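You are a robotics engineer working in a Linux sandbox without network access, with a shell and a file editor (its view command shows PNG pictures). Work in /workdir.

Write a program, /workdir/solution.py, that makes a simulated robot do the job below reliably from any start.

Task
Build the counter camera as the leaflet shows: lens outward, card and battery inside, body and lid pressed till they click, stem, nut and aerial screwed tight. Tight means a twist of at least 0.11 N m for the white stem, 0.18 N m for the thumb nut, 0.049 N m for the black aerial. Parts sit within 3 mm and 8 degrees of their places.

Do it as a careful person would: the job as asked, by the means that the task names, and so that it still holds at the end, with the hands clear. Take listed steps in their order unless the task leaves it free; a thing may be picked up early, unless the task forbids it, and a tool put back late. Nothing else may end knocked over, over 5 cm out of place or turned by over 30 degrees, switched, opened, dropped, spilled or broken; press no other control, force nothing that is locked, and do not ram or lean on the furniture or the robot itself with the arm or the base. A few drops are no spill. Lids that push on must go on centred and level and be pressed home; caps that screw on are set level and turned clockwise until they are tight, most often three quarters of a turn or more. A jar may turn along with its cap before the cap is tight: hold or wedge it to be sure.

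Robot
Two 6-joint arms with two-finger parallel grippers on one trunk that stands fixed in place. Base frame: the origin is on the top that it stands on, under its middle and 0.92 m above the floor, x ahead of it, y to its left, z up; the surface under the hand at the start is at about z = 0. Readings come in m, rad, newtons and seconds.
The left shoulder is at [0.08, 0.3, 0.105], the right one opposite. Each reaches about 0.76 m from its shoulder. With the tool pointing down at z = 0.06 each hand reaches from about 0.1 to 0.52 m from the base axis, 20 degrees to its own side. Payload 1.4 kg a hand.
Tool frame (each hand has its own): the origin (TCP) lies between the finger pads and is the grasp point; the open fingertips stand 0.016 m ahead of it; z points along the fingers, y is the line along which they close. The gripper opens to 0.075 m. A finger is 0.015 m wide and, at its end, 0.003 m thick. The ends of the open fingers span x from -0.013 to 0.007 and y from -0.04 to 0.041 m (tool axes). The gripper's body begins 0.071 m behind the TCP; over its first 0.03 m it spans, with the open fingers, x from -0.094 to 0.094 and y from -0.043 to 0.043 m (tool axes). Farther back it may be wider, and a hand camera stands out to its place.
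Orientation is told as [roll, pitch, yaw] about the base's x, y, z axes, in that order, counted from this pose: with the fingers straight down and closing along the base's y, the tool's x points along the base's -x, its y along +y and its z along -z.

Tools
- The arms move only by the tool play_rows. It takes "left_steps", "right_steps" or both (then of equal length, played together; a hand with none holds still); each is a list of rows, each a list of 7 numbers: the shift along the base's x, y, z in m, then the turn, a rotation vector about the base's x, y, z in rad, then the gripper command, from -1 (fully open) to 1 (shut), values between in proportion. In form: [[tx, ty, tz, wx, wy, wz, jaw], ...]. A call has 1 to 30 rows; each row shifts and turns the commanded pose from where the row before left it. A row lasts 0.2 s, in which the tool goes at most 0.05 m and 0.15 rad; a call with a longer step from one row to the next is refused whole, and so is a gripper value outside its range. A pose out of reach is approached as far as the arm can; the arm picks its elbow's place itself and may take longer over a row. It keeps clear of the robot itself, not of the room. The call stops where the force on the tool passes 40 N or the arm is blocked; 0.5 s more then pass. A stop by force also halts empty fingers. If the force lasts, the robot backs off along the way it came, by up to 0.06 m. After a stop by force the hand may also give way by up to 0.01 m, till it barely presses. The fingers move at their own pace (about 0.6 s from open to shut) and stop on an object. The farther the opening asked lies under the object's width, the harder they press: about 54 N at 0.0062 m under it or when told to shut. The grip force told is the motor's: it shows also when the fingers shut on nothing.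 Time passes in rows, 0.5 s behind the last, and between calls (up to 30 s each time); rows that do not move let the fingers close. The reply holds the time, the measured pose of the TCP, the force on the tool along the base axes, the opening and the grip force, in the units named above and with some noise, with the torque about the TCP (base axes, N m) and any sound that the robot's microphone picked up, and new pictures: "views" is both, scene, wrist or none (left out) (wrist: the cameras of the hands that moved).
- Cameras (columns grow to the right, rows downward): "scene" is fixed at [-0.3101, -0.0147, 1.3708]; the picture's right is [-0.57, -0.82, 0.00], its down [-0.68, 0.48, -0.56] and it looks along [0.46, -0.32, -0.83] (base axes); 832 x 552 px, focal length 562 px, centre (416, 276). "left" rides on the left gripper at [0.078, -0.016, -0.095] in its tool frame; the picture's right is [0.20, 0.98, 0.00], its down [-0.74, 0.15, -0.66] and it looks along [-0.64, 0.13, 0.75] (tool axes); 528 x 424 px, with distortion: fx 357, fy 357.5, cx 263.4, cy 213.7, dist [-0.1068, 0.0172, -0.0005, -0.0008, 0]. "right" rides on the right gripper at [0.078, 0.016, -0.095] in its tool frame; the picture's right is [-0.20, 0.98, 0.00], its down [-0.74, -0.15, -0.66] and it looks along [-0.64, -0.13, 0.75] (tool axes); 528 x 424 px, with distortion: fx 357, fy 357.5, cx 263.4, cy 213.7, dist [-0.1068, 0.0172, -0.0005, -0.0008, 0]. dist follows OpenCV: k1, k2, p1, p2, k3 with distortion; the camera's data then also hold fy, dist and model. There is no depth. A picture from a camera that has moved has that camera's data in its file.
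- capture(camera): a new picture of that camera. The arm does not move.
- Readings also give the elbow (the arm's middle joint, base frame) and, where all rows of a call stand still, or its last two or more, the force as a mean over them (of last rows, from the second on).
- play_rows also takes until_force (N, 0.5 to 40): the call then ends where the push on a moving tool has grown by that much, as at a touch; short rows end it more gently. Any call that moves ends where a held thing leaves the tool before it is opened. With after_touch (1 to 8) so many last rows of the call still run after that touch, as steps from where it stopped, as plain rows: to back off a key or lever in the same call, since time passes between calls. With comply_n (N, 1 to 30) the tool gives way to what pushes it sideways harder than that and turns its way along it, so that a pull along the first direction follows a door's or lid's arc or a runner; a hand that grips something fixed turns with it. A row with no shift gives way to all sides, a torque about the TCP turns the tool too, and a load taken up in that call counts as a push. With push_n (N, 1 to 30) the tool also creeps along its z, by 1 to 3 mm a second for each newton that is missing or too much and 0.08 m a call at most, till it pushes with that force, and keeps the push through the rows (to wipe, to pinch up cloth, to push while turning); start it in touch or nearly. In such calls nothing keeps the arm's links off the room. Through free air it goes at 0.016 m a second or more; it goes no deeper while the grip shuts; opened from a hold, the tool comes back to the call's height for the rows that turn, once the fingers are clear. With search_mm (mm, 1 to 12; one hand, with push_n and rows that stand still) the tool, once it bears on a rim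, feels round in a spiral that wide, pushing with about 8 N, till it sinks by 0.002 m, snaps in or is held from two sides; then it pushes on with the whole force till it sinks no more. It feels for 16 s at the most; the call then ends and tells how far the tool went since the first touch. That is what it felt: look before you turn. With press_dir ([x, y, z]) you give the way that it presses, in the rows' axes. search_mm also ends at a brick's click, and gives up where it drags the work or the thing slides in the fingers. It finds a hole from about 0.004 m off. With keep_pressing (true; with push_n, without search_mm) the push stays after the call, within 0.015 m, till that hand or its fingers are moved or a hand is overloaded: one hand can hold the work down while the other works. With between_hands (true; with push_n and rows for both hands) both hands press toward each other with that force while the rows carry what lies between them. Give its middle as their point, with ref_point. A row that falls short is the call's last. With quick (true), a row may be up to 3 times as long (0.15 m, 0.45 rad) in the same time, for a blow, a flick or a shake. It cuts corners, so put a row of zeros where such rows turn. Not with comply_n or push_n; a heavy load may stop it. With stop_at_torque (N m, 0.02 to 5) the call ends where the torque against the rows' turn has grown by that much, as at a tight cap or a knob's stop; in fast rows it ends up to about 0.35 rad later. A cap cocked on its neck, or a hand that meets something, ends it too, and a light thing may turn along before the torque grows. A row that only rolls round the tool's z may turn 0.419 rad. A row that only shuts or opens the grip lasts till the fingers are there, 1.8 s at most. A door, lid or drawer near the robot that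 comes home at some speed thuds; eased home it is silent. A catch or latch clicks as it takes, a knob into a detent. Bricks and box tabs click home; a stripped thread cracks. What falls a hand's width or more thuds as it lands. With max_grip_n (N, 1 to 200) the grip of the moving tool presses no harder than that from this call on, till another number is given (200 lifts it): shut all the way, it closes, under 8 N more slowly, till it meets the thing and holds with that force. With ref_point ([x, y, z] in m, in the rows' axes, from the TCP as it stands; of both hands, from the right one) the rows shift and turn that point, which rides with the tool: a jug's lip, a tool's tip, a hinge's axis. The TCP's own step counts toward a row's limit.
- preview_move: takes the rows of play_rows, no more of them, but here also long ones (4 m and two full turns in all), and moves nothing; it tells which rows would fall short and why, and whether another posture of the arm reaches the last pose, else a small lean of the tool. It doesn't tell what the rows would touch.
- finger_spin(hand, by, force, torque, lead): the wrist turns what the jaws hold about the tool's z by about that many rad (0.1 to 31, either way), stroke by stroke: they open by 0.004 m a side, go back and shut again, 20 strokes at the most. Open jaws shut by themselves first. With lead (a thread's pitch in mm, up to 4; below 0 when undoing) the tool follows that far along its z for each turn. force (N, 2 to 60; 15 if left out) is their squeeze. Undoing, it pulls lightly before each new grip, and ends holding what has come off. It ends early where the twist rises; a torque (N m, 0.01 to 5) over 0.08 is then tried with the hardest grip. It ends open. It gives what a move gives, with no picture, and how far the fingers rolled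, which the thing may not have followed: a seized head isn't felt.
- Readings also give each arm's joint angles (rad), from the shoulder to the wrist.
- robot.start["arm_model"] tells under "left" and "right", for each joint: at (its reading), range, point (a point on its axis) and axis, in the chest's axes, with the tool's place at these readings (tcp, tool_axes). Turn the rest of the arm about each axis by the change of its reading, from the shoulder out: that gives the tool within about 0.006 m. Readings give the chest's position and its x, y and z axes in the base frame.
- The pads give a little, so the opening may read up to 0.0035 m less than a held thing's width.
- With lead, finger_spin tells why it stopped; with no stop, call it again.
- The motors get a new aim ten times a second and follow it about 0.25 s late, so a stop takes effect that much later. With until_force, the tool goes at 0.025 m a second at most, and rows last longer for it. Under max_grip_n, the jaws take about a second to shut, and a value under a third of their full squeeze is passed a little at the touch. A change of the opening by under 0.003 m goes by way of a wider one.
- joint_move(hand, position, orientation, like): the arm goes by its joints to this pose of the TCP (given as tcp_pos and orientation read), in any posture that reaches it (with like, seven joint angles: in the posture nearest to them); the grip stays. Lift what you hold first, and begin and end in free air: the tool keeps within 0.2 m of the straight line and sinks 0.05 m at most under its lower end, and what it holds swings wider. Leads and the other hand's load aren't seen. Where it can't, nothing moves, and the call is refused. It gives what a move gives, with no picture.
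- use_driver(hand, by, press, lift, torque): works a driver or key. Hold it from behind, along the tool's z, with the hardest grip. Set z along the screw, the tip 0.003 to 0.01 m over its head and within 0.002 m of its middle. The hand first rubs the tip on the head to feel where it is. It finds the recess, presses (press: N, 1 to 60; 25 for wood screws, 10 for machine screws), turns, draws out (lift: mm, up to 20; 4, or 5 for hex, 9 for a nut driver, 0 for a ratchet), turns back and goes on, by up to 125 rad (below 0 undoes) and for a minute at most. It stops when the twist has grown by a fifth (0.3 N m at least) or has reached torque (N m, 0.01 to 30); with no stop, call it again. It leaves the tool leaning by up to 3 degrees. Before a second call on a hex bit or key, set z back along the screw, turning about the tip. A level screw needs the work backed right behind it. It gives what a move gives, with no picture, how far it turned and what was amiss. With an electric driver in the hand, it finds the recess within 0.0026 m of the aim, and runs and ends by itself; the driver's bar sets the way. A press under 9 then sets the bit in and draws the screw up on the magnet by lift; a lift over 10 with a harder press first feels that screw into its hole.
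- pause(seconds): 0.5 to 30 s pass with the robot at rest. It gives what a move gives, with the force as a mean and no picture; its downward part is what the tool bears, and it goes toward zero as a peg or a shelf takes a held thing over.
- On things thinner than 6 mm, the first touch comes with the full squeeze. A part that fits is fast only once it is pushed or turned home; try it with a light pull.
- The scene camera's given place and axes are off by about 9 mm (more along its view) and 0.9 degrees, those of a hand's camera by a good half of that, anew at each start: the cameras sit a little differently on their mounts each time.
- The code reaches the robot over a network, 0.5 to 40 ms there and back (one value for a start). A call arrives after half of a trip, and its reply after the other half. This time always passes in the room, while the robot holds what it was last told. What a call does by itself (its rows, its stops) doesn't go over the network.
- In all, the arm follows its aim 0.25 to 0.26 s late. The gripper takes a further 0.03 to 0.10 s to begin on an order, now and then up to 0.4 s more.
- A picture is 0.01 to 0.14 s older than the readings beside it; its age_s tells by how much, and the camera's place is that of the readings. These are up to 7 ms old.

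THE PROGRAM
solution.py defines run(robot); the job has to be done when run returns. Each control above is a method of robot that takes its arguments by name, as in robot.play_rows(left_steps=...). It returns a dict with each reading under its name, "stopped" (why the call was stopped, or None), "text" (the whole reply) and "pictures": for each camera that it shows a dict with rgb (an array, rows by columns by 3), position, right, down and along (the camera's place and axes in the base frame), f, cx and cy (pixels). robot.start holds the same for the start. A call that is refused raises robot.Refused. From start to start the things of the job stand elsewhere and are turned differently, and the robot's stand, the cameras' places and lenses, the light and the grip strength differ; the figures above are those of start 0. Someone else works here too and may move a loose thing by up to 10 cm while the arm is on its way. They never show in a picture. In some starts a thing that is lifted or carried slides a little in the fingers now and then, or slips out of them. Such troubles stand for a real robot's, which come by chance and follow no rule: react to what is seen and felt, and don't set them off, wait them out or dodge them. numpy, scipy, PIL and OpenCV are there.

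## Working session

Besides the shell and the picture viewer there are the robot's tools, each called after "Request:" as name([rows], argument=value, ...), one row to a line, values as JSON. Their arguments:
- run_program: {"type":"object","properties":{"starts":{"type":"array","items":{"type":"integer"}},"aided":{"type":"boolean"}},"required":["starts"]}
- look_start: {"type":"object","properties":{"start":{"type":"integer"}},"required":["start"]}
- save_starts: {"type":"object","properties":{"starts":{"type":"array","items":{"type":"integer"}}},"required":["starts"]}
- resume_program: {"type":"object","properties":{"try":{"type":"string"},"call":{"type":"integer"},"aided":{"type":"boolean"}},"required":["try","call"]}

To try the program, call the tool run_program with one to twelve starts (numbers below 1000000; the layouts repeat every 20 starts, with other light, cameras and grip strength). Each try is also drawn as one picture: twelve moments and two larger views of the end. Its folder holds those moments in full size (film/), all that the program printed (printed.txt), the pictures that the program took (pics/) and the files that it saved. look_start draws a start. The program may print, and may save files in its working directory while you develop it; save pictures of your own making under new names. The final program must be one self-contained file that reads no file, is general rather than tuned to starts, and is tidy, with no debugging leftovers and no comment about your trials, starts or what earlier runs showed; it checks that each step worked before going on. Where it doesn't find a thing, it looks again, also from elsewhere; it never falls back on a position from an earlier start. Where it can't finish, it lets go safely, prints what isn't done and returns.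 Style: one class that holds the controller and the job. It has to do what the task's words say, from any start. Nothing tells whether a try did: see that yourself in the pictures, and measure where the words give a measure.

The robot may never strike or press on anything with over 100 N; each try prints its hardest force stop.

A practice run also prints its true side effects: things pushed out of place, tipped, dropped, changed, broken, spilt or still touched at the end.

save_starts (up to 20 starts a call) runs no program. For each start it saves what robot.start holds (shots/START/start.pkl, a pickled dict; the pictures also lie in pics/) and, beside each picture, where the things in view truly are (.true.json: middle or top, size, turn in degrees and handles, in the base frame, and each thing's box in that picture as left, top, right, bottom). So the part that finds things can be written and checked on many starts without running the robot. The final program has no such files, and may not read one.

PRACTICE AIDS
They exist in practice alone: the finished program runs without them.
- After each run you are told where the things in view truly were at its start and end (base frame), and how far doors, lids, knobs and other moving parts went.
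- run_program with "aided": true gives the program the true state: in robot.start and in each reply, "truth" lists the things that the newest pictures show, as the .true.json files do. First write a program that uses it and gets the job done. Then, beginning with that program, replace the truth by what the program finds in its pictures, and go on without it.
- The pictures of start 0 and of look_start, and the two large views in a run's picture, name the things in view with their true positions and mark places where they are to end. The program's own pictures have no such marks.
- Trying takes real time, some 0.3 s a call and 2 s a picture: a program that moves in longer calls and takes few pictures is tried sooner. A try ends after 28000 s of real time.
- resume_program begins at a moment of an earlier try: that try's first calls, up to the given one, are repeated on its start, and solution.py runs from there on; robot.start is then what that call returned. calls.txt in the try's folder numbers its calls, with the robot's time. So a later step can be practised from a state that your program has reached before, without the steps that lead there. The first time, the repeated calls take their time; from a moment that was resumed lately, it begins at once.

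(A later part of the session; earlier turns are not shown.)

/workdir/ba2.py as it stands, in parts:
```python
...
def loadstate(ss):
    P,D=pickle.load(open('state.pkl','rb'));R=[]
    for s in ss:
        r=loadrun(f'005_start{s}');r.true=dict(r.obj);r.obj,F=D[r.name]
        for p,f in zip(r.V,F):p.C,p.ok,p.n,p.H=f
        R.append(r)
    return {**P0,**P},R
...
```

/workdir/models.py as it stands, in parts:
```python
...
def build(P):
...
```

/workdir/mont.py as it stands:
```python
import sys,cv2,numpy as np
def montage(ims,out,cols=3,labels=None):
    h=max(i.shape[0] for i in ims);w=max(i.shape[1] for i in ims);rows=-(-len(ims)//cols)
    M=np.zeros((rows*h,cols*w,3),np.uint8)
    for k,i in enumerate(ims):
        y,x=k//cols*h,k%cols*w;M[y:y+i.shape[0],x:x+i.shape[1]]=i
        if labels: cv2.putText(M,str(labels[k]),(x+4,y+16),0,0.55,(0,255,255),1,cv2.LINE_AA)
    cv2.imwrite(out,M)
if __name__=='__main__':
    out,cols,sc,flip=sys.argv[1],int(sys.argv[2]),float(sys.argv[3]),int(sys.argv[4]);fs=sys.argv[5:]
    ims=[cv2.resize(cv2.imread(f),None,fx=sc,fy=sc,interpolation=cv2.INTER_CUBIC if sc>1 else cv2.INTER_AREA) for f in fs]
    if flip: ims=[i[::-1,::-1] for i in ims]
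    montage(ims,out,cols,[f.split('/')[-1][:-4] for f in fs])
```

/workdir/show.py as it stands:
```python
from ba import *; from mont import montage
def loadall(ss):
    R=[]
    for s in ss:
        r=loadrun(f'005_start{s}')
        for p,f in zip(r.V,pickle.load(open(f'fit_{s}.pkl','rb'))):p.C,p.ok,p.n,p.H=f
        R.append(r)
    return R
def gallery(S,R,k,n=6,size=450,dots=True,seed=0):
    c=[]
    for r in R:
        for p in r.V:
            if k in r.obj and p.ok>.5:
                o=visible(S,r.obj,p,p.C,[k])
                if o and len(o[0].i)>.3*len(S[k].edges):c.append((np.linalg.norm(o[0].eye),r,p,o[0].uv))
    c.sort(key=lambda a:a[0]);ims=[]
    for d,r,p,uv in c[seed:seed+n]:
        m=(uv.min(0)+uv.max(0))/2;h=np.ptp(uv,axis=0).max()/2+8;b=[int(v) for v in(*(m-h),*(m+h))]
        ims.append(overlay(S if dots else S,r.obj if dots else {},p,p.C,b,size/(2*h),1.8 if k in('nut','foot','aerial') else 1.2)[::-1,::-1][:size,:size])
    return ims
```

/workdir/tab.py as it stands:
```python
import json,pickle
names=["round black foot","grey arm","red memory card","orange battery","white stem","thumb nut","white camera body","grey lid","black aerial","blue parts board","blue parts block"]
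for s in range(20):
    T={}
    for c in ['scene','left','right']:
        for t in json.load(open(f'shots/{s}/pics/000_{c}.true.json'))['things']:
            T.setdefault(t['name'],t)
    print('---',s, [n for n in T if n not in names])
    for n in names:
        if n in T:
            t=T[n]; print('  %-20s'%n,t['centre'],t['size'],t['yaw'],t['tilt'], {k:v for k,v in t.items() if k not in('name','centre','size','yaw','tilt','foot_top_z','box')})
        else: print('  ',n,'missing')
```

```bash
cd /workdir; python tab.py; cat shots/0/pics/000_scene.true.json | head -c 3000; ls shots/0/pics
```

```text
--- 0 ['green tray', 'small green bag', 'small red bag', 'small blue bag']
  round black foot     [0.399, 0.032, 0.017] [0.124, 0.124, 0.034] -63.0 0 {}
  grey arm             [0.355, 0.307, 0.007] [0.049, 0.114, 0.014] -98.0 0 {}
  red memory card      [0.264, -0.184, 0.024] [0.024, 0.002, 0.032] -98.0 0 {}
  orange battery       [0.255, 0.074, 0.029] [0.034, 0.018, 0.057] 33.0 0 {}
  white stem           [0.438, 0.224, 0.059] [0.022, 0.022, 0.101] -90.0 0 {}
  thumb nut            [0.221, -0.046, 0.008] [0.03, 0.03, 0.015] 156.0 0 {}
  white camera body    [0.414, -0.125, 0.036] [0.056, 0.076, 0.072] -98.0 0 {}
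  grey lid             [0.141, -0.076, 0.012] [0.056, 0.05, 0.023] 108.0 0 {}
  black aerial         [0.438, 0.164, 0.052] [0.014, 0.014, 0.088] -90.0 0 {}
  blue parts board     [0.353, 0.195, 0.01] [0.12, 0.24, 0.02] -90.0 0 {}
  blue parts block     [0.289, -0.188, 0.01] [0.052, 0.1, 0.02] -98.0 0 {}
--- 1 ['green tray', 'small green bag', 'small red bag', 'small blue bag']
  round black foot     [0.35, 0.02, 0.017] [0.124, 0.124, 0.034] -90.0 0 {}
  grey arm             [0.22, 0.256, 0.015] [0.049, 0.114, 0.014] 95.0 8 {}
   red memory card missing
  orange battery       [0.461, -0.004, 0.029] [0.034, 0.018, 0.057] 64.0 0 {}
  white stem           [0.45, 0.261, 0.059] [0.022, 0.022, 0.101] -93.0 0 {}
  thumb nut            [0.232, -0.072, 0.008] [0.03, 0.03, 0.015] 66.0 0 {}
  white camera body    [0.443, -0.161, 0.036] [0.056, 0.076, 0.072] -115.0 0 {}
  grey lid             [0.112, -0.016, 0.012] [0.056, 0.05, 0.023] 112.0 0 {}
  black aerial         [0.446, 0.202, 0.052] [0.014, 0.014, 0.088] -93.0 0 {}
  blue parts board     [0.363, 0.236, 0.01] [0.12, 0.24, 0.02] -93.0 0 {}
  blue parts block     [0.272, -0.169, 0.01] [0.052, 0.1, 0.02] -56.0 0 {}
--- 2 ['green tray', 'small green bag', 'small red bag', 'small blue bag']
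  round black foot     [0.348, 0.098, 0.017] [0.124, 0.124, 0.034] 89.0 0 {}
  grey arm             [0.337, 0.355, 0.007] [0.049, 0.114, 0.014] 83.0 0 {}
  red memory card      [0.228, -0.127, 0.024] [0.024, 0.002, 0.032] -100.0 0 {}
  orange battery       [0.146, -0.123, 0.029] [0.034, 0.018, 0.057] 154.0 0 {}
  white stem           [0.385, 0.275, 0.059] [0.022, 0.022, 0.101] -90.0 0 {}
  thumb nut            [0.17, 0.122, 0.008] [0.03, 0.03, 0.015] -82.0 0 {}
  white camera body    [0.419, -0.078, 0.036] [0.056, 0.076, 0.072] -34.0 0 {}
  grey lid             [0.259, -0.051, 0.012] [0.056, 0.05, 0.023] 180.0 0 {}
  black aerial         [0.385, 0.215, 0.052] [0.014, 0.014, 0.088] -90.0 0 {}
  blue parts board     [0.3, 0.245, 0.01] [0.12, 0.24, 0.02] -90.0 0 {}
   blue parts block missing
--- 3 ['green tray', 'small green bag', 'small red bag', 'small blue bag']
  round black foot     [0.169, -0.007, 0.017] [0.124, 0.124, 0.034] 91.0 0 {}
  grey arm             [0.409, -0.025, 0.007] [0.049, 0.114, 0.014] 89.0 0 {}
  red memory card      [0.196, -0.137, 0.024] [0.024, 0.002, 0.032] -93.0 0 {}
  orange battery       [0.484, -0.176, 0.029] [0.034, 0.018, 0.057] 105.0 0 {}
  white stem           [0.404, 0.21, 0.059] [0.022, 0.022, 0.101] -90.0 0 {}
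  thumb nut            [0.295, 0.295, 0.008] [0.03, 0.03, 0.015] -108.0 0 {}
  white camera body    [0.41, -0.151, 0.036] [0.056, 0.076, 0.072] 65.0 0 {}
  grey lid             [0.469, 0.049, 0.012] [0.056, 0.05, 0.023] -166.0 0 {}
  black aerial         [0.405, 0.15, 0.052] [0.014, 0.014, 0.088] -90.0 0 {}
  blue parts board     [0.32, 0.18, 0.01] [0.12, 0.24, 0.02] -90.0 0 {}
   blue parts block missing
--- 4 ['green tray', 'small green bag', 'small red bag', 'small blue bag']
  round black foot     [0.391, -0.035, 0.017] [0.124, 0.124, 0.034] 10.0 0 {}
  grey arm             [0.231, 0.299, 0.022] [0.049, 0.114, 0.014] 3.0 18 {}
  red memory card      [0.165, -0.087, 0.024] [0.024, 0.002, 0.032] -116.0 0 {}
  orange battery       [0.267, 0.064, 0.029] [0.034, 0.018, 0.057] -180.0 0 {}
  white stem           [0.407, 0.27, 0.059] [0.022, 0.022, 0.101] -92.0 0 {}
  thumb nut            [0.562, 0.235, 0.008] [0.03, 0.03, 0.015] 159.0 0 {}
  white camera body    [0.444, -0.197, 0.036] [0.056, 0.076, 0.072] -92.0 0 {}
  grey lid             [0.283, -0.289, 0.012] [0.056, 0.05, 0.023] -116.0 0 {}
  black aerial         [0.405, 0.21, 0.052] [0.014, 0.014, 0.088] -92.0 0 {}
  blue parts board     [0.321, 0.243, 0.01] [0.12, 0.24, 0.02] -92.0 0 {}
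   blue parts block missing
--- 5 ['green tray', 'small green bag', 'small red bag', 'small blue bag']
  round black foot     [0.293, 0.109, 0.017] [0.124, 0.124, 0.034] -75.0 0 {}
  grey arm             [0.137, 0.134, 0.007] [0.049, 0.114, 0.014] -127.0 0 {}
   red memory card missing
  orange battery       [0.103, -0.032, 0.029] [0.034, 0.018, 0.057] 31.0 0 {}
  white stem           [0.38, 0.323, 0.059] [0.022, 0.022, 0.101] -97.0 0 {}
  thumb nut            [0.326, 0.454, 0.008] [0.03, 0.03, 0.015] -86.0 0 {}
  white camera body    [0.4, -0.084, 0.036] [0.056, 0.076, 0.072] -97.0 0 {}
  grey lid             [0.232, -0.209, 0.012] [0.056, 0.05, 0.023] 153.0 0 {}
  black aerial         [0.373, 0.263, 0.052] [0.014, 0.014, 0.088] -97.0 0 {}
  blue parts board     [0.292, 0.303, 0.01] [0.12, 0.24, 0.02] -97.0 0 {}
   blue parts block missing
--- 6 ['green tray', 'small green bag', 'small red bag', 'small blue bag']
  round black foot     [0.377, -0.007, 0.017] [0.124, 0.124, 0.034] -113.0 0 {}
  grey arm             [0.228, 0.314, 0.016] [0.049, 0.114, 0.014] -157.0 9 {}
  red memory card      [0.269, -0.167, 0.024] [0.024, 0.002, 0.032] -115.0 0 {}
  orange battery       [0.205, -0.036, 0.029] [0.034, 0.018, 0.057] 166.0 0 {}
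  white stem           [0.411, 0.275, 0.059] [0.022, 0.022, 0.101] -82.0 0 {}
  thumb nut            [0.248, 0.076, 0.008] [0.03, 0.03, 0.015] 178.0 0 {}
  white camera body    [0.425, -0.207, 0.036] [0.056, 0.076, 0.072] 38.0 0 {}
  grey lid             [0.19, -0.287, 0.012] [0.056, 0.05, 0.023] -179.0 0 {}
  black aerial         [0.419, 0.216, 0.052] [0.014, 0.014, 0.088] -82.0 0 {}
  blue parts board     [0.331, 0.234, 0.01] [0.12, 0.24, 0.02] -82.0 0 {}
  blue parts block     [0.293, -0.178, 0.01] [0.052, 0.1, 0.02] -115.0 0 {}
--- 7 ['small green bag', 'small red bag', 'green tray', 'small blue bag']
  round black foot     [0.317, 0.051, 0.017] [0.124, 0.124, 0.034] -68.0 0 {}
  grey arm             [0.288, 0.228, 0.015] [0.049, 0.114, 0.014] -100.0 13 {}
  red memory card      [0.264, -0.103, 0.024] [0.024, 0.002, 0.032] -117.0 0 {}
  orange battery       [0.179, 0.035, 0.029] [0.034, 0.018, 0.057] -133.0 0 {}
  white stem           [0.419, 0.274, 0.059] [0.022, 0.022, 0.101] -113.0 0 {}
  thumb nut            [0.519, 0.283, 0.008] [0.03, 0.03, 0.015] 104.0 0 {}
  white camera body    [0.475, -0.042, 0.036] [0.056, 0.076, 0.072] 5.0 0 {}
  grey lid             [0.469, 0.123, 0.012] [0.056, 0.05, 0.023] -83.0 0 {}
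  black aerial         [0.396, 0.218, 0.052] [0.014, 0.014, 0.088] -113.0 0 {}
  blue parts board     [0.329, 0.279, 0.01] [0.12, 0.24, 0.02] -113.0 0 {}
   blue parts block missing
--- 8 ['green tray', 'small green bag', 'small red bag', 'small blue bag']
  round black foot     [0.195, 0.018, 0.017] [0.124, 0.124, 0.034] -160.0 0 {}
  grey arm             [0.371, 0.116, 0.013] [0.049, 0.114, 0.014] 1.0 6 {}
  red memory card      [0.229, -0.207, 0.024] [0.024, 0.002, 0.032] -77.0 0 {}
  orange battery       [0.345, -0.03, 0.029] [0.034, 0.018, 0.057] 30.0 0 {}
  white stem           [0.447, 0.229, 0.059] [0.022, 0.022, 0.101] -85.0 0 {}
  thumb nut            [0.528, 0.319, 0.008] [0.03, 0.03, 0.015] -129.0 0 {}
  white camera body    [0.456, -0.095, 0.036] [0.056, 0.076, 0.072] -132.0 0 {}
  grey lid             [0.328, -0.099, 0.012] [0.056, 0.05, 0.023] -134.0 0 {}
  black aerial         [0.452, 0.169, 0.052] [0.014, 0.014, 0.088] -85.0 0 {}
  blue parts board     [0.365, 0.192, 0.01] [0.12, 0.24, 0.02] -85.0 0 {}
  blue parts block     [0.254, -0.201, 0.01] [0.052, 0.1, 0.02] -77.0 0 {}
--- 9 ['green tray', 'small green bag', 'small red bag', 'small blue bag']
  round black foot     [0.153, -0.034, 0.017] [0.124, 0.124, 0.034] 30.0 0 {}
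  grey arm             [0.26, 0.227, 0.023] [0.049, 0.114, 0.014] 126.0 8 {}
  red memory card      [0.191, -0.193, 0.024] [0.024, 0.002, 0.032] -95.0 0 {}
  orange battery       [0.275, -0.11, 0.029] [0.034, 0.018, 0.057] 70.0 0 {}
  white stem           [0.394, 0.26, 0.059] [0.022, 0.022, 0.101] -74.0 0 {}
  thumb nut            [0.368, 0.163, 0.016] [0.03, 0.03, 0.015] 77.0 0 {}
  white camera body    [0.391, -0.212, 0.036] [0.056, 0.076, 0.072] 68.0 0 {}
  grey lid             [0.409, -0.075, 0.012] [0.056, 0.05, 0.023] -13.0 0 {}
  black aerial         [0.411, 0.202, 0.052] [0.014, 0.014, 0.088] -74.0 0 {}
  blue parts board     [0.321, 0.207, 0.01] [0.12, 0.24, 0.02] -74.0 0 {}
  blue parts block     [0.216, -0.195, 0.01] [0.052, 0.1, 0.02] -95.0 0 {}
--- 10 ['green tray', 'small green bag', 'small red bag', 'small blue bag']
  round black foot     [0.289, 0.112, 0.017] [0.124, 0.124, 0.034] -89.0 0 {}
  grey arm             [0.204, 0.278, 0.018] [0.049, 0.114, 0.014] -19.0 8 {}
   red memory card missing
  orange battery       [0.23, -0.029, 0.029] [0.034, 0.018, 0.057] 122.0 0 {}
  white stem           [0.361, 0.323, 0.059] [0.022, 0.022, 0.101] -99.0 0 {}
  thumb nut            [0.388, 0.071, 0.008] [0.03, 0.03, 0.015] 159.0 0 {}
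  white camera body    [0.414, -0.041, 0.036] [0.056, 0.076, 0.072] 172.0 0 {}
  grey lid             [0.145, -0.045, 0.012] [0.056, 0.05, 0.023] 42.0 0 {}
  black aerial         [0.352, 0.263, 0.052] [0.014, 0.014, 0.088] -99.0 0 {}
  blue parts board     [0.272, 0.306, 0.01] [0.12, 0.24, 0.02] -99.0 0 {}
   blue parts block missing
--- 11 ['green tray', 'small green bag', 'small red bag', 'small blue bag']
  round black foot     [0.393, -0.034, 0.017] [0.124, 0.124, 0.034] 66.0 0 {}
  grey arm             [0.223, 0.097, 0.007] [0.049, 0.114, 0.014] -15.0 0 {}
  red memory card      [0.278, -0.226, 0.024] [0.024, 0.002, 0.032] -91.0 0 {}
  orange battery       [0.467, 0.099, 0.029] [0.034, 0.018, 0.057] 148.0 0 {}
  white stem           [0.452, 0.233, 0.059] [0.022, 0.022, 0.101] -91.0 0 {}
   thumb nut missing
  white camera body    [0.469, -0.2, 0.036] [0.056, 0.076, 0.072] -148.0 0 {}
  grey lid             [0.133, -0.063, 0.012] [0.056, 0.05, 0.023] 130.0 0 {}
  black aerial         [0.452, 0.173, 0.052] [0.014, 0.014, 0.088] -91.0 0 {}
  blue parts board     [0.367, 0.203, 0.01] [0.12, 0.24, 0.02] -91.0 0 {}
  blue parts block     [0.304, -0.226, 0.01] [0.052, 0.1, 0.02] -91.0 0 {}
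--- 12 ['green tray', 'small green bag', 'small red bag', 'small blue bag']
  round black foot     [0.33, 0.012, 0.017] [0.124, 0.124, 0.034] -70.0 0 {}
  grey arm             [0.361, 0.221, 0.015] [0.049, 0.114, 0.014] 174.0 0 {}
  red memory card      [0.158, -0.07, 0.024] [0.024, 0.002, 0.032] -90.0 0 {}
   orange battery missing
  white stem           [0.46, 0.243, 0.059] [0.022, 0.022, 0.101] -87.0 0 {}
  thumb nut            [0.217, 0.156, 0.008] [0.03, 0.03, 0.015] -98.0 0 {}
  white camera body    [0.471, -0.118, 0.036] [0.056, 0.076, 0.072] 97.0 0 {}
  grey lid             [0.151, 0.081, 0.012] [0.056, 0.05, 0.023] 180.0 0 {}
  black aerial         [0.463, 0.183, 0.052] [0.014, 0.014, 0.088] -87.0 0 {}
  blue parts board     [0.376, 0.209, 0.01] [0.12, 0.24, 0.02] -87.0 0 {}
   blue parts block missing
--- 13 ['small green bag', 'small red bag', 'green tray', 'small blue bag']
  round black foot     [0.17, 0.008, 0.017] [0.124, 0.124, 0.034] 101.0 0 {}
  grey arm             [0.438, 0.078, 0.007] [0.049, 0.114, 0.014] 38.0 0 {}
  red memory card      [0.285, -0.137, 0.024] [0.024, 0.002, 0.032] -112.0 0 {}
  orange battery       [0.301, 0.082, 0.029] [0.034, 0.018, 0.057] -136.0 0 {}
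  white stem           [0.444, 0.271, 0.059] [0.022, 0.022, 0.101] -108.0 0 {}
  thumb nut            [0.525, 0.227, 0.008] [0.03, 0.03, 0.015] 167.0 0 {}
  white camera body    [0.458, -0.073, 0.036] [0.056, 0.076, 0.072] -27.0 0 {}
  grey lid             [0.209, -0.24, 0.012] [0.056, 0.05, 0.023] 81.0 0 {}
  black aerial         [0.426, 0.214, 0.052] [0.014, 0.014, 0.088] -108.0 0 {}
  blue parts board     [0.354, 0.268, 0.01] [0.12, 0.24, 0.02] -108.0 0 {}
   blue parts block missing
--- 14 ['small green bag', 'small red bag', 'green tray', 'small blue bag']
  round black foot     [0.344, 0.077, 0.017] [0.124, 0.124, 0.034] -92.0 0 {}
  grey arm             [0.244, 0.233, 0.016] [0.049, 0.114, 0.014] 128.0 10 {}
  red memory card      [0.131, -0.017, 0.024] [0.024, 0.002, 0.032] -90.0 0 {}
  orange battery       [0.437, -0.142, 0.029] [0.034, 0.018, 0.057] 135.0 0 {}
  white stem           [0.437, 0.334, 0.059] [0.022, 0.022, 0.101] -77.0 0 {}
  thumb nut            [0.352, 0.313, 0.016] [0.03, 0.03, 0.015] 103.0 0 {}
  white camera body    [0.469, -0.059, 0.036] [0.056, 0.076, 0.072] -159.0 0 {}
  grey lid             [0.231, 0.074, 0.012] [0.056, 0.05, 0.023] -170.0 0 {}
  black aerial         [0.45, 0.276, 0.052] [0.014, 0.014, 0.088] -77.0 0 {}
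  blue parts board     [0.361, 0.286, 0.01] [0.12, 0.24, 0.02] -77.0 0 {}
   blue parts block missing
--- 15 ['green tray', 'small green bag', 'small red bag', 'small blue bag']
  round black foot     [0.228, 0.002, 0.017] [0.124, 0.124, 0.034] 177.0 0 {}
  grey arm             [0.258, 0.329, 0.02] [0.049, 0.114, 0.014] -128.0 18 {}
  red memory card      [0.222, -0.166, 0.024] [0.024, 0.002, 0.032] -79.0 0 {}
  orange battery       [0.281, 0.115, 0.029] [0.034, 0.018, 0.057] 95.0 0 {}
  white stem           [0.413, 0.246, 0.059] [0.022, 0.022, 0.101] -107.0 0 {}
  thumb nut            [0.136, 0.104, 0.008] [0.03, 0.03, 0.015] 138.0 0 {}
  white camera body    [0.423, -0.133, 0.036] [0.056, 0.076, 0.072] -169.0 0 {}
  grey lid             [0.069, -0.133, 0.012] [0.056, 0.05, 0.023] -55.0 0 {}
  black aerial         [0.395, 0.189, 0.052] [0.014, 0.014, 0.088] -107.0 0 {}
  blue parts board     [0.323, 0.243, 0.01] [0.12, 0.24, 0.02] -107.0 0 {}
   blue parts block missing
--- 16 ['green tray', 'small green bag', 'small red bag', 'small blue bag']
  round black foot     [0.335, 0.026, 0.017] [0.124, 0.124, 0.034] -92.0 0 {}
  grey arm             [0.272, 0.186, 0.023] [0.049, 0.114, 0.014] 64.0 8 {}
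  red memory card      [0.278, -0.238, 0.024] [0.024, 0.002, 0.032] -78.0 0 {}
  orange battery       [0.116, -0.11, 0.029] [0.034, 0.018, 0.057] -96.0 0 {}
  white stem           [0.404, 0.259, 0.059] [0.022, 0.022, 0.101] -74.0 0 {}
  thumb nut            [0.506, 0.22, 0.008] [0.03, 0.03, 0.015] -108.0 0 {}
  white camera body    [0.427, -0.096, 0.036] [0.056, 0.076, 0.072] -61.0 0 {}
  grey lid             [0.217, 0.052, 0.012] [0.056, 0.05, 0.023] -60.0 0 {}
  black aerial         [0.42, 0.201, 0.052] [0.014, 0.014, 0.088] -74.0 0 {}
  blue parts board     [0.33, 0.206, 0.01] [0.12, 0.24, 0.02] -74.0 0 {}
  blue parts block     [0.303, -0.233, 0.01] [0.052, 0.1, 0.02] -78.0 0 {}
--- 17 ['green tray', 'small green bag', 'small red bag', 'small blue bag']
  round black foot     [0.249, 0.012, 0.017] [0.124, 0.124, 0.034] 27.0 0 {}
  grey arm             [0.324, 0.301, 0.023] [0.049, 0.114, 0.014] -79.0 0 {}
  red memory card      [0.276, -0.245, 0.024] [0.024, 0.002, 0.032] -65.0 0 {}
  orange battery       [0.304, -0.137, 0.029] [0.034, 0.018, 0.057] -65.0 0 {}
  white stem           [0.437, 0.232, 0.059] [0.022, 0.022, 0.101] -114.0 0 {}
  thumb nut            [0.43, -0.06, 0.008] [0.03, 0.03, 0.015] 164.0 0 {}
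  white camera body    [0.453, -0.144, 0.036] [0.056, 0.076, 0.072] -119.0 0 {}
  grey lid             [0.432, 0.028, 0.012] [0.056, 0.05, 0.023] -11.0 0 {}
  black aerial         [0.413, 0.178, 0.052] [0.014, 0.014, 0.088] -114.0 0 {}
  blue parts board     [0.347, 0.239, 0.01] [0.12, 0.24, 0.02] -114.0 0 {}
  blue parts block     [0.3, -0.234, 0.01] [0.052, 0.1, 0.02] -65.0 0 {}
--- 18 ['green tray', 'small green bag', 'small red bag', 'small blue bag']
  round black foot     [0.268, 0.063, 0.017] [0.124, 0.124, 0.034] -101.0 0 {}
  grey arm             [0.324, 0.352, 0.007] [0.049, 0.114, 0.014] 69.0 0 {}
  red memory card      [0.236, -0.105, 0.024] [0.024, 0.002, 0.032] -102.0 0 {}
  orange battery       [0.165, -0.11, 0.029] [0.034, 0.018, 0.057] 60.0 0 {}
  white stem           [0.376, 0.249, 0.059] [0.022, 0.022, 0.101] -96.0 0 {}
  thumb nut            [0.398, 0.002, 0.008] [0.03, 0.03, 0.015] -18.0 0 {}
  white camera body    [0.381, -0.101, 0.036] [0.056, 0.076, 0.072] -17.0 0 {}
  grey lid             [0.089, 0.136, 0.012] [0.056, 0.05, 0.023] 48.0 0 {}
  black aerial         [0.37, 0.19, 0.052] [0.014, 0.014, 0.088] -96.0 0 {}
  blue parts board     [0.289, 0.228, 0.01] [0.12, 0.24, 0.02] -96.0 0 {}
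   blue parts block missing
--- 19 ['green tray', 'small green bag', 'small red bag', 'small blue bag']
  round black foot     [0.392, -0.012, 0.017] [0.124, 0.124, 0.034] 78.0 0 {}
  grey arm             [0.256, 0.34, 0.01] [0.049, 0.114, 0.014] 62.0 8 {}
   red memory card missing
  orange battery       [0.171, -0.199, 0.029] [0.034, 0.018, 0.057] -98.0 0 {}
  white stem           [0.437, 0.26, 0.059] [0.022, 0.022, 0.101] -91.0 0 {}
  thumb nut            [0.259, -0.01, 0.008] [0.03, 0.03, 0.015] 46.0 0 {}
  white camera body    [0.417, -0.191, 0.036] [0.056, 0.076, 0.072] 100.0 0 {}
  grey lid             [0.16, 0.09, 0.012] [0.056, 0.05, 0.023] -102.0 0 {}
  black aerial         [0.436, 0.2, 0.052] [0.014, 0.014, 0.088] -91.0 0 {}
  blue parts board     [0.352, 0.231, 0.01] [0.12, 0.24, 0.02] -91.0 0 {}
   blue parts block missing
{"time_s": 0.0, "things": [{"name": "round black foot", "centre": [0.399, 0.032, 0.017], "size": [0.124, 0.124, 0.034], "yaw": -63.0, "tilt": 0, "foot_top_z": [0.0, 0.034], "box": [207, 367, 258, 415]}, {"name": "grey arm", "centre": [0.355, 0.307, 0.007], "size": [0.049, 0.114, 0.014], "yaw": -98.0, "tilt": 0, "foot_top_z": [0.0, 0.014], "box": [122, 446, 150, 497]}, {"name": "red memory card", "centre": [0.264, -0.184, 0.024], "size": [0.024, 0.002, 0.032], "yaw": -98.0, "tilt": 0, "foot_top_z": [0.008, 0.04], "box": [327, 379, 337, 387]}, {"name": "orange battery", "centre": [0.255, 0.074, 0.029], "size": [0.034, 0.018, 0.057], "yaw": 33.0, "tilt": 0, "foot_top_z": [0.0, 0.057], "box": [230, 434, 251, 453]}, {"name": "white stem", "centre": [0.438, 0.224, 0.059], "size": [0.022, 0.022, 0.101], "yaw": -90.0, "tilt": 0, "foot_top_z": [0.008, 0.109], "box": [136, 405, 159, 425]}, {"name": "thumb nut", "centre": [0.221, -0.046, 0.008], "size":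 [0.03, 0.03, 0.015], "yaw": 156.0, "tilt": 0, "foot_top_z": [0.0, 0.015], "box": [287, 423, 300, 436]}, {"name": "white camera body", "centre": [0.414, -0.125, 0.036], "size": [0.056, 0.076, 0.072], "yaw": -98.0, "tilt": 0, "foot_top_z": [0.0, 0.072], "box": [266, 329, 299, 368]}, {"name": "grey lid", "centre": [0.141, -0.076, 0.012], "size": [0.056, 0.05, 0.023], "yaw": 108.0, "tilt": 0, "foot_top_z": [0.0, 0.023], "box": [304, 433, 336, 462]}, {"name": "black aerial", "centre": [0.438, 0.164, 0.052], "size": [0.014, 0.014, 0.088], "yaw": -90.0, "tilt": 0, "foot_top_z": [0.008, 0.096], "box": [163, 392, 180, 410]}, {"name": "blue parts board", "centre": [0.353, 0.195, 0.01], "size": [0.12, 0.24, 0.02], "yaw": -90.0, "tilt": 0, "foot_top_z": [0.0, 0.02], "box": [138, 391, 223, 500]}, {"name": "blue parts block", "centre": [0.289, -0.188, 0.01], "size": [0.052, 0.1, 0.02], "yaw": -98.0, "tilt": 0, "foot_top_z": [0.0, 0.02], "box": [312, 356, 346, 399]}, {"name": "green tray", "centre": [0.527, -0.387, 0.008], "size": [0.178, 0.232, 0.016], "yaw": -90.0, "tilt": 0, "foot_top_z": [0.0, 0.016], "box": [301, 237, 394, 322]}, {"name": "small green bag", "centre": [0.298, -0.47, 0.049], "corners": [[0.394, -0.401, 0.048], [0.194, -0.388, 0.049], [0.184, -0.538, 0.049], [0.384, -0.551, 0.048]], "top_z": 0.049, "own_corners": [[0.194, -0.388, 0.049], [0.184, -0.538, 0.049], [0.384, -0.551, 0.048], [0.394, -0.401, 0.048]], "lies_open": 1.0, "box": [376, 277, 422, 357]}, {"name": "small red bag", "centre": [0.296, -0.467, 0.045], "corners": [[0.386, -0.542, 0.044], [0.387, -0.392, 0.044], [0.187, -0.392, 0.044], [0.186, -0.542, 0.045]], "top_z": 0.045, "own_corners": [[0.187, -0.392, 0.044], [0.186, -0.542, 0.045], [0.386, -0.542, 0.044], [0.387, -0.392, 0.044]], "lies_open": 1.0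, "box": [401, 292, 442, 359]}, {"name": "small red bag", "centre": [0.297, -0.469, 0.041], "corners": [[0.388, -0.544, 0.04], [0.387, -0.394, 0.04], [0.187, -0.394, 0.041], [0.188, -0.544, 0.041]], "top_z": 0.041, "own_corners": [[0.187, -0.39000_left.json
000_left.png
000_left.true.json
000_right.json
000_right.png
000_right.true.json
000_scene.json
000_scene.png
000_scene.true.json
```

```bash
cd /workdir; export OMP_NUM_THREADS=1; ls runs/002_start0/pics runs/003_start0/pics | head -80 | tr '\n' ' '; cat > t1.py <<'E'
from ba2 import *
P,R=loadstate([0,8,23]);S=build(P)
print({k:round(float(v),1) for k,v in P.items()})
ims=gallery(S,R,'body',4,380,False)+gallery(S,R,'arm',4,380,False)+gallery(S,R,'foot',2,380,False)+gallery(S,R,'nut',2,380,False)
montage(ims,'v/a.png',4)
E
python t1.py
```

```text
runs/002_start0/pics: 000_left.json 000_left.png 000_right.json 000_right.png 000_scene.json 000_scene.png 002_right.json 002_right.png 003_right.json 003_right.png 004_right.json 004_right.png 006_right.json 006_right.png 007_right.json 007_right.png 008_right.json 008_right.png 009_right.json 009_right.png 011_right.json 011_right.png 012_right.json 012_right.png 013_right.json 013_right.png 015_right.json 015_right.png 016_scene.json 016_scene.png  runs/003_start0/pics: 000_left.json 000_left.png 000_right.json 000_right.png 000_scene.json 000_scene.png 002_right.json 002_right.png 003_right.json 003_right.png 004_right.json 004_right.png 006_right.json 006_right.png 007_right.json 007_right.png 008_right.json 008_right.png 011_right.json 011_right.png 012_right.json 012_right.png 013_right.json 013_right.png 015_right.json 015_right.png 016_right.json 016_right.png 017_right.json 017_right.png 019_right.json 019_right.png 020_right.json 020_right.png 021_right.json 021_right.png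 025_left.json 025_left.png 028_left.json 028_left.png 029_left.json 029_left.png 031_left.json 031_left.png 032_left.json 032_left.png {'f_h': 13.0, 'f_soft': 2.1, 'f_r': 61.9, 'f_hr': 13.5, 'f_hz': 21.5, 'f_sr': 3.4, 'f_sz': 33.7, 's_r': 11.0, 's_h': 74.8, 's_sr': 2.8, 's_top': 100.1, 's_soft': 0.4, 'a_r': 6.7, 'a_z1': 42.0, 'a_z2': 52.0, 'a_r2': 5.5, 'a_r3': 4.2, 'a_top': 87.1, 'n_r': 14.4, 'n_h': 15.0, 'n_hole': 3.0, 'm_by': 44.3, 'm_br': 12.9, 'm_bh': 13.8, 'm_hole': 3.0, 'm_nw': 11.8, 'm_nh': 5.6, 'm_cx': 24.2, 'm_cy0': -57.0, 'm_cy1': -2.6, 'm_ch': 13.6, 'm_wall': 3.0, 'b_x': 27.9, 'b_y0': -33.1, 'b_y1': 38.3, 'b_z0': 9.3, 'b_z1': 61.1, 'b_soft': 0.5, 'c_x': 24.5, 'c_y0': -29.3, 'c_y1': 12.8, 'c_z': 67.2, 'g_y': 27.5, 'g_r': 2.9, 'g_z': 72.6, 'y_x': 18.2, 'y_y0': -25.8, 'y_y1': -4.4, 'k_x': 13.4, 'k_y0': 3.6, 'k_y1': 8.1, 'p_x': 19.3, 'p_y0': -19.6, 'p_y1': 25.3, 'l_z': 35.6, 'l_r': 19.6, 'l_t': 3.3, 'l_r2': 9.4, 'l_t2': 7.4, 'd_x': 28.0, 'd_y': 25.0, 'd_h': 23.0, 'd_soft': 1.5, 't_x': 17.0, 't_y': 9.1, 't_h': 57.0, 't_soft': 2.1, 'r_x': 11.9, 'r_y': 1.0, 'r_h': 31.6, 'o_x': 59.6, 'o_y': 119.6, 'o_h': 8.0, 'o_soft': 1.8, 'q_x': 25.9, 'q_y': 49.8, 'q_h': 19.9, 'q_soft': 0.7, 'q_px': 18.6, 'q_py0': 13.3, 'q_py1': 34.2, 'o_r1': 22.5, 'o_r2': -54.7, 'o_r3': -80.1, 'o_rx0': -55.5, 'o_rx1': 2.0, 'o_rw': 2.5, 'o_rh': 12.3, 'o_rh1': 12.9}
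```

View /workdir/v/a.png

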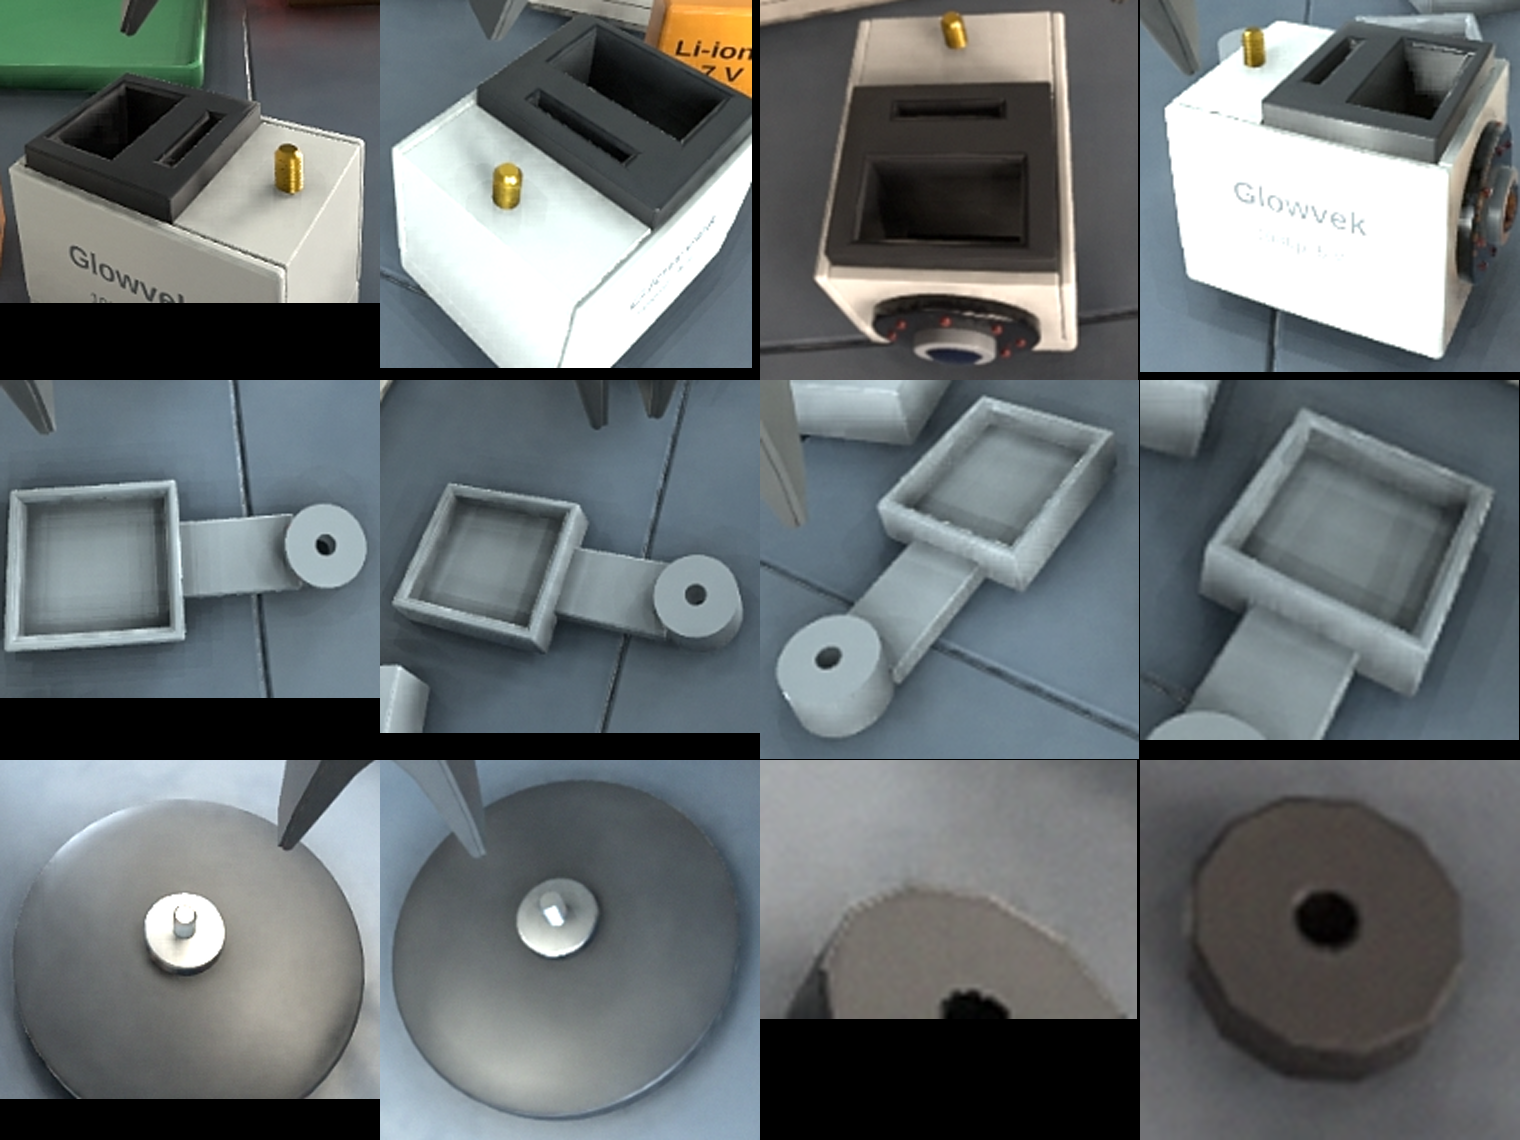

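```bash
cd /workdir; python mont.py v/b.png 3 1.0 1 runs/003_start0/pics/00{2,3,4,6,7,8}_right.png
```

```text
(no output)
```

View /workdir/v/b.png

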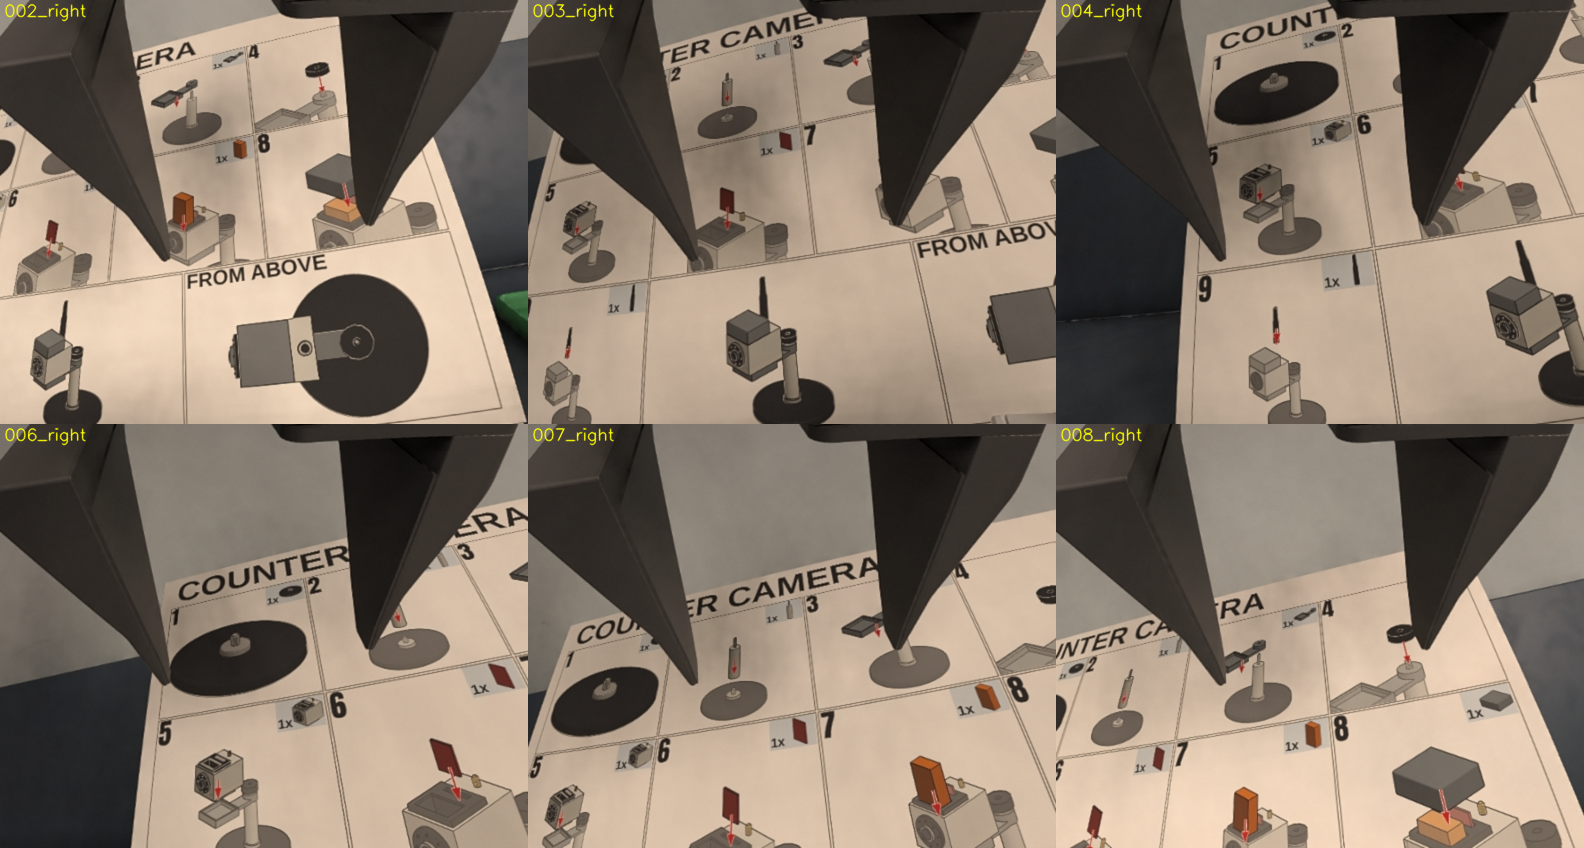

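```bash
cd /workdir; ls runs/004_start0/pics/*.png | tr '\n' ' '; sed -n 1,60p runs/004_start0/solution.py
```

```text
runs/004_start0/pics/000_left.png runs/004_start0/pics/000_right.png runs/004_start0/pics/000_scene.png runs/004_start0/pics/070_left.png runs/004_start0/pics/072_right.png runs/004_start0/pics/073_left.png runs/004_start0/pics/074_right.png runs/004_start0/pics/075_left.png runs/004_start0/pics/077_right.png runs/004_start0/pics/078_left.png runs/004_start0/pics/079_right.png runs/004_start0/pics/080_left.png runs/004_start0/pics/082_right.png runs/004_start0/pics/083_left.png runs/004_start0/pics/084_right.png runs/004_start0/pics/085_left.png runs/004_start0/pics/086_right.png runs/004_start0/pics/087_right.png runs/004_start0/pics/089_right.png runs/004_start0/pics/090_right.png runs/004_start0/pics/091_right.png runs/004_start0/pics/092_right.png runs/004_start0/pics/094_right.png import sys; sys.path.insert(0,'/workdir')
from dev import *
D=np.radians
def rpy(T): return [float(v) for v in Rot.from_matrix(T[:3,:3]@R0).as_euler('xyz')]
def run(robot):
    x=X(robot); rec=[]
    try:
        for h,sg in(('left',1),('right',-1)):
            x.go(h,pose(Rof([0,-0.3,0]),[0.33,0.3*sg,0.19]))
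        h='left';a=x.arm[h]
        T=pose(Rof([0,-0.1,-0.7]),[0.25,0.12,0.14])
        x.go(h,T)
        r=x.call('joint_move',hand=h,position=[float(v) for v in T[:3,3]],orientation=rpy(T)); x.cmd[h]=T
        q0,_=a.ik(T,x.q(h))
        def step(q,tag):
            x.rows(h,[a.fk(q)]); rec.append((tag,q.copy(),a.ik(x.read(h),q)[0],x.last[h+'_contact_force'],x.last[h+'_torque']))
        seq=[1,2,3,4,6,8,7,6,5,4,3,2,1,0,-2,-4,-3,-2,-1,0,1,2,0]
        for k in seq:
            step(q0+k*np.array([0.004,0.004,-0.004,0.008,0.008,0.008]),'all')
        for k in range(3):
            x.call('pause',seconds=1.0); rec.append(('pause',q0.copy(),a.ik(x.read(h),q0)[0],x.last[h+'_contact_force'],x.last[h+'_torque']))
        for amp in (0.01,0.02,0.04):
            for sg in (1,-1):
                x.rows(h,[a.fk(q0+sg*amp*np.array([1,1,-1,1.5,1.5,1.5])*(-0.7)**i*(0.5 if i==0 else 1)) for i in range(7)]);step(q0,'dither')
        rng=np.random.default_rng(0)
        for k in range(14):
            T=pose(Rof([rng.uniform(-.2,.2),rng.uniform(-.7,-.3),rng.uniform(-.9,0.2)]),[rng.uniform(.22,.42),rng.uniform(0.05,.3),rng.uniform(.15,.22)])
            q,ok=a.ik(T,q0)
            if ok and a.margin(q).min()>0.05:
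                x.joints(h,q);rec.append(('far',q.copy(),a.ik(x.read(h),q)[0],x.last[h+'_contact_force'],x.last[h+'_torque']))
        x.go('right',x.viewpose('right',(0.25,0.1,0.2),0.33,D(5),D(75),px=(264,120)))
        for yaw,jaw in((-0.7,-1),(0.1,-1),(0.9,-1),(0.9,1),(-1.5,1),(-1.5,0),(-2.4,0)):
            x.jaw['left']=jaw
            x.go('left',pose(Rof([0,0,yaw]),[0.25,0.1,0.145]),still=4,views='wrist');x.call('capture',camera='right')
        for jaw in(-1,-0.5,0,0.4,0.7,1):
            x.jaw['right']=jaw;x.rows('right',[x.cmd['right']]*3,views='wrist')
    finally:
        x.save();pickle.dump(rec,open('rec.pkl','wb'))
```

```bash
cd /workdir; python mont.py v/b.png 3 1.0 1 runs/004_start0/pics/0{72,74,77,79,82,86,89,91,94}_right.png
```

```text
(no output)
```

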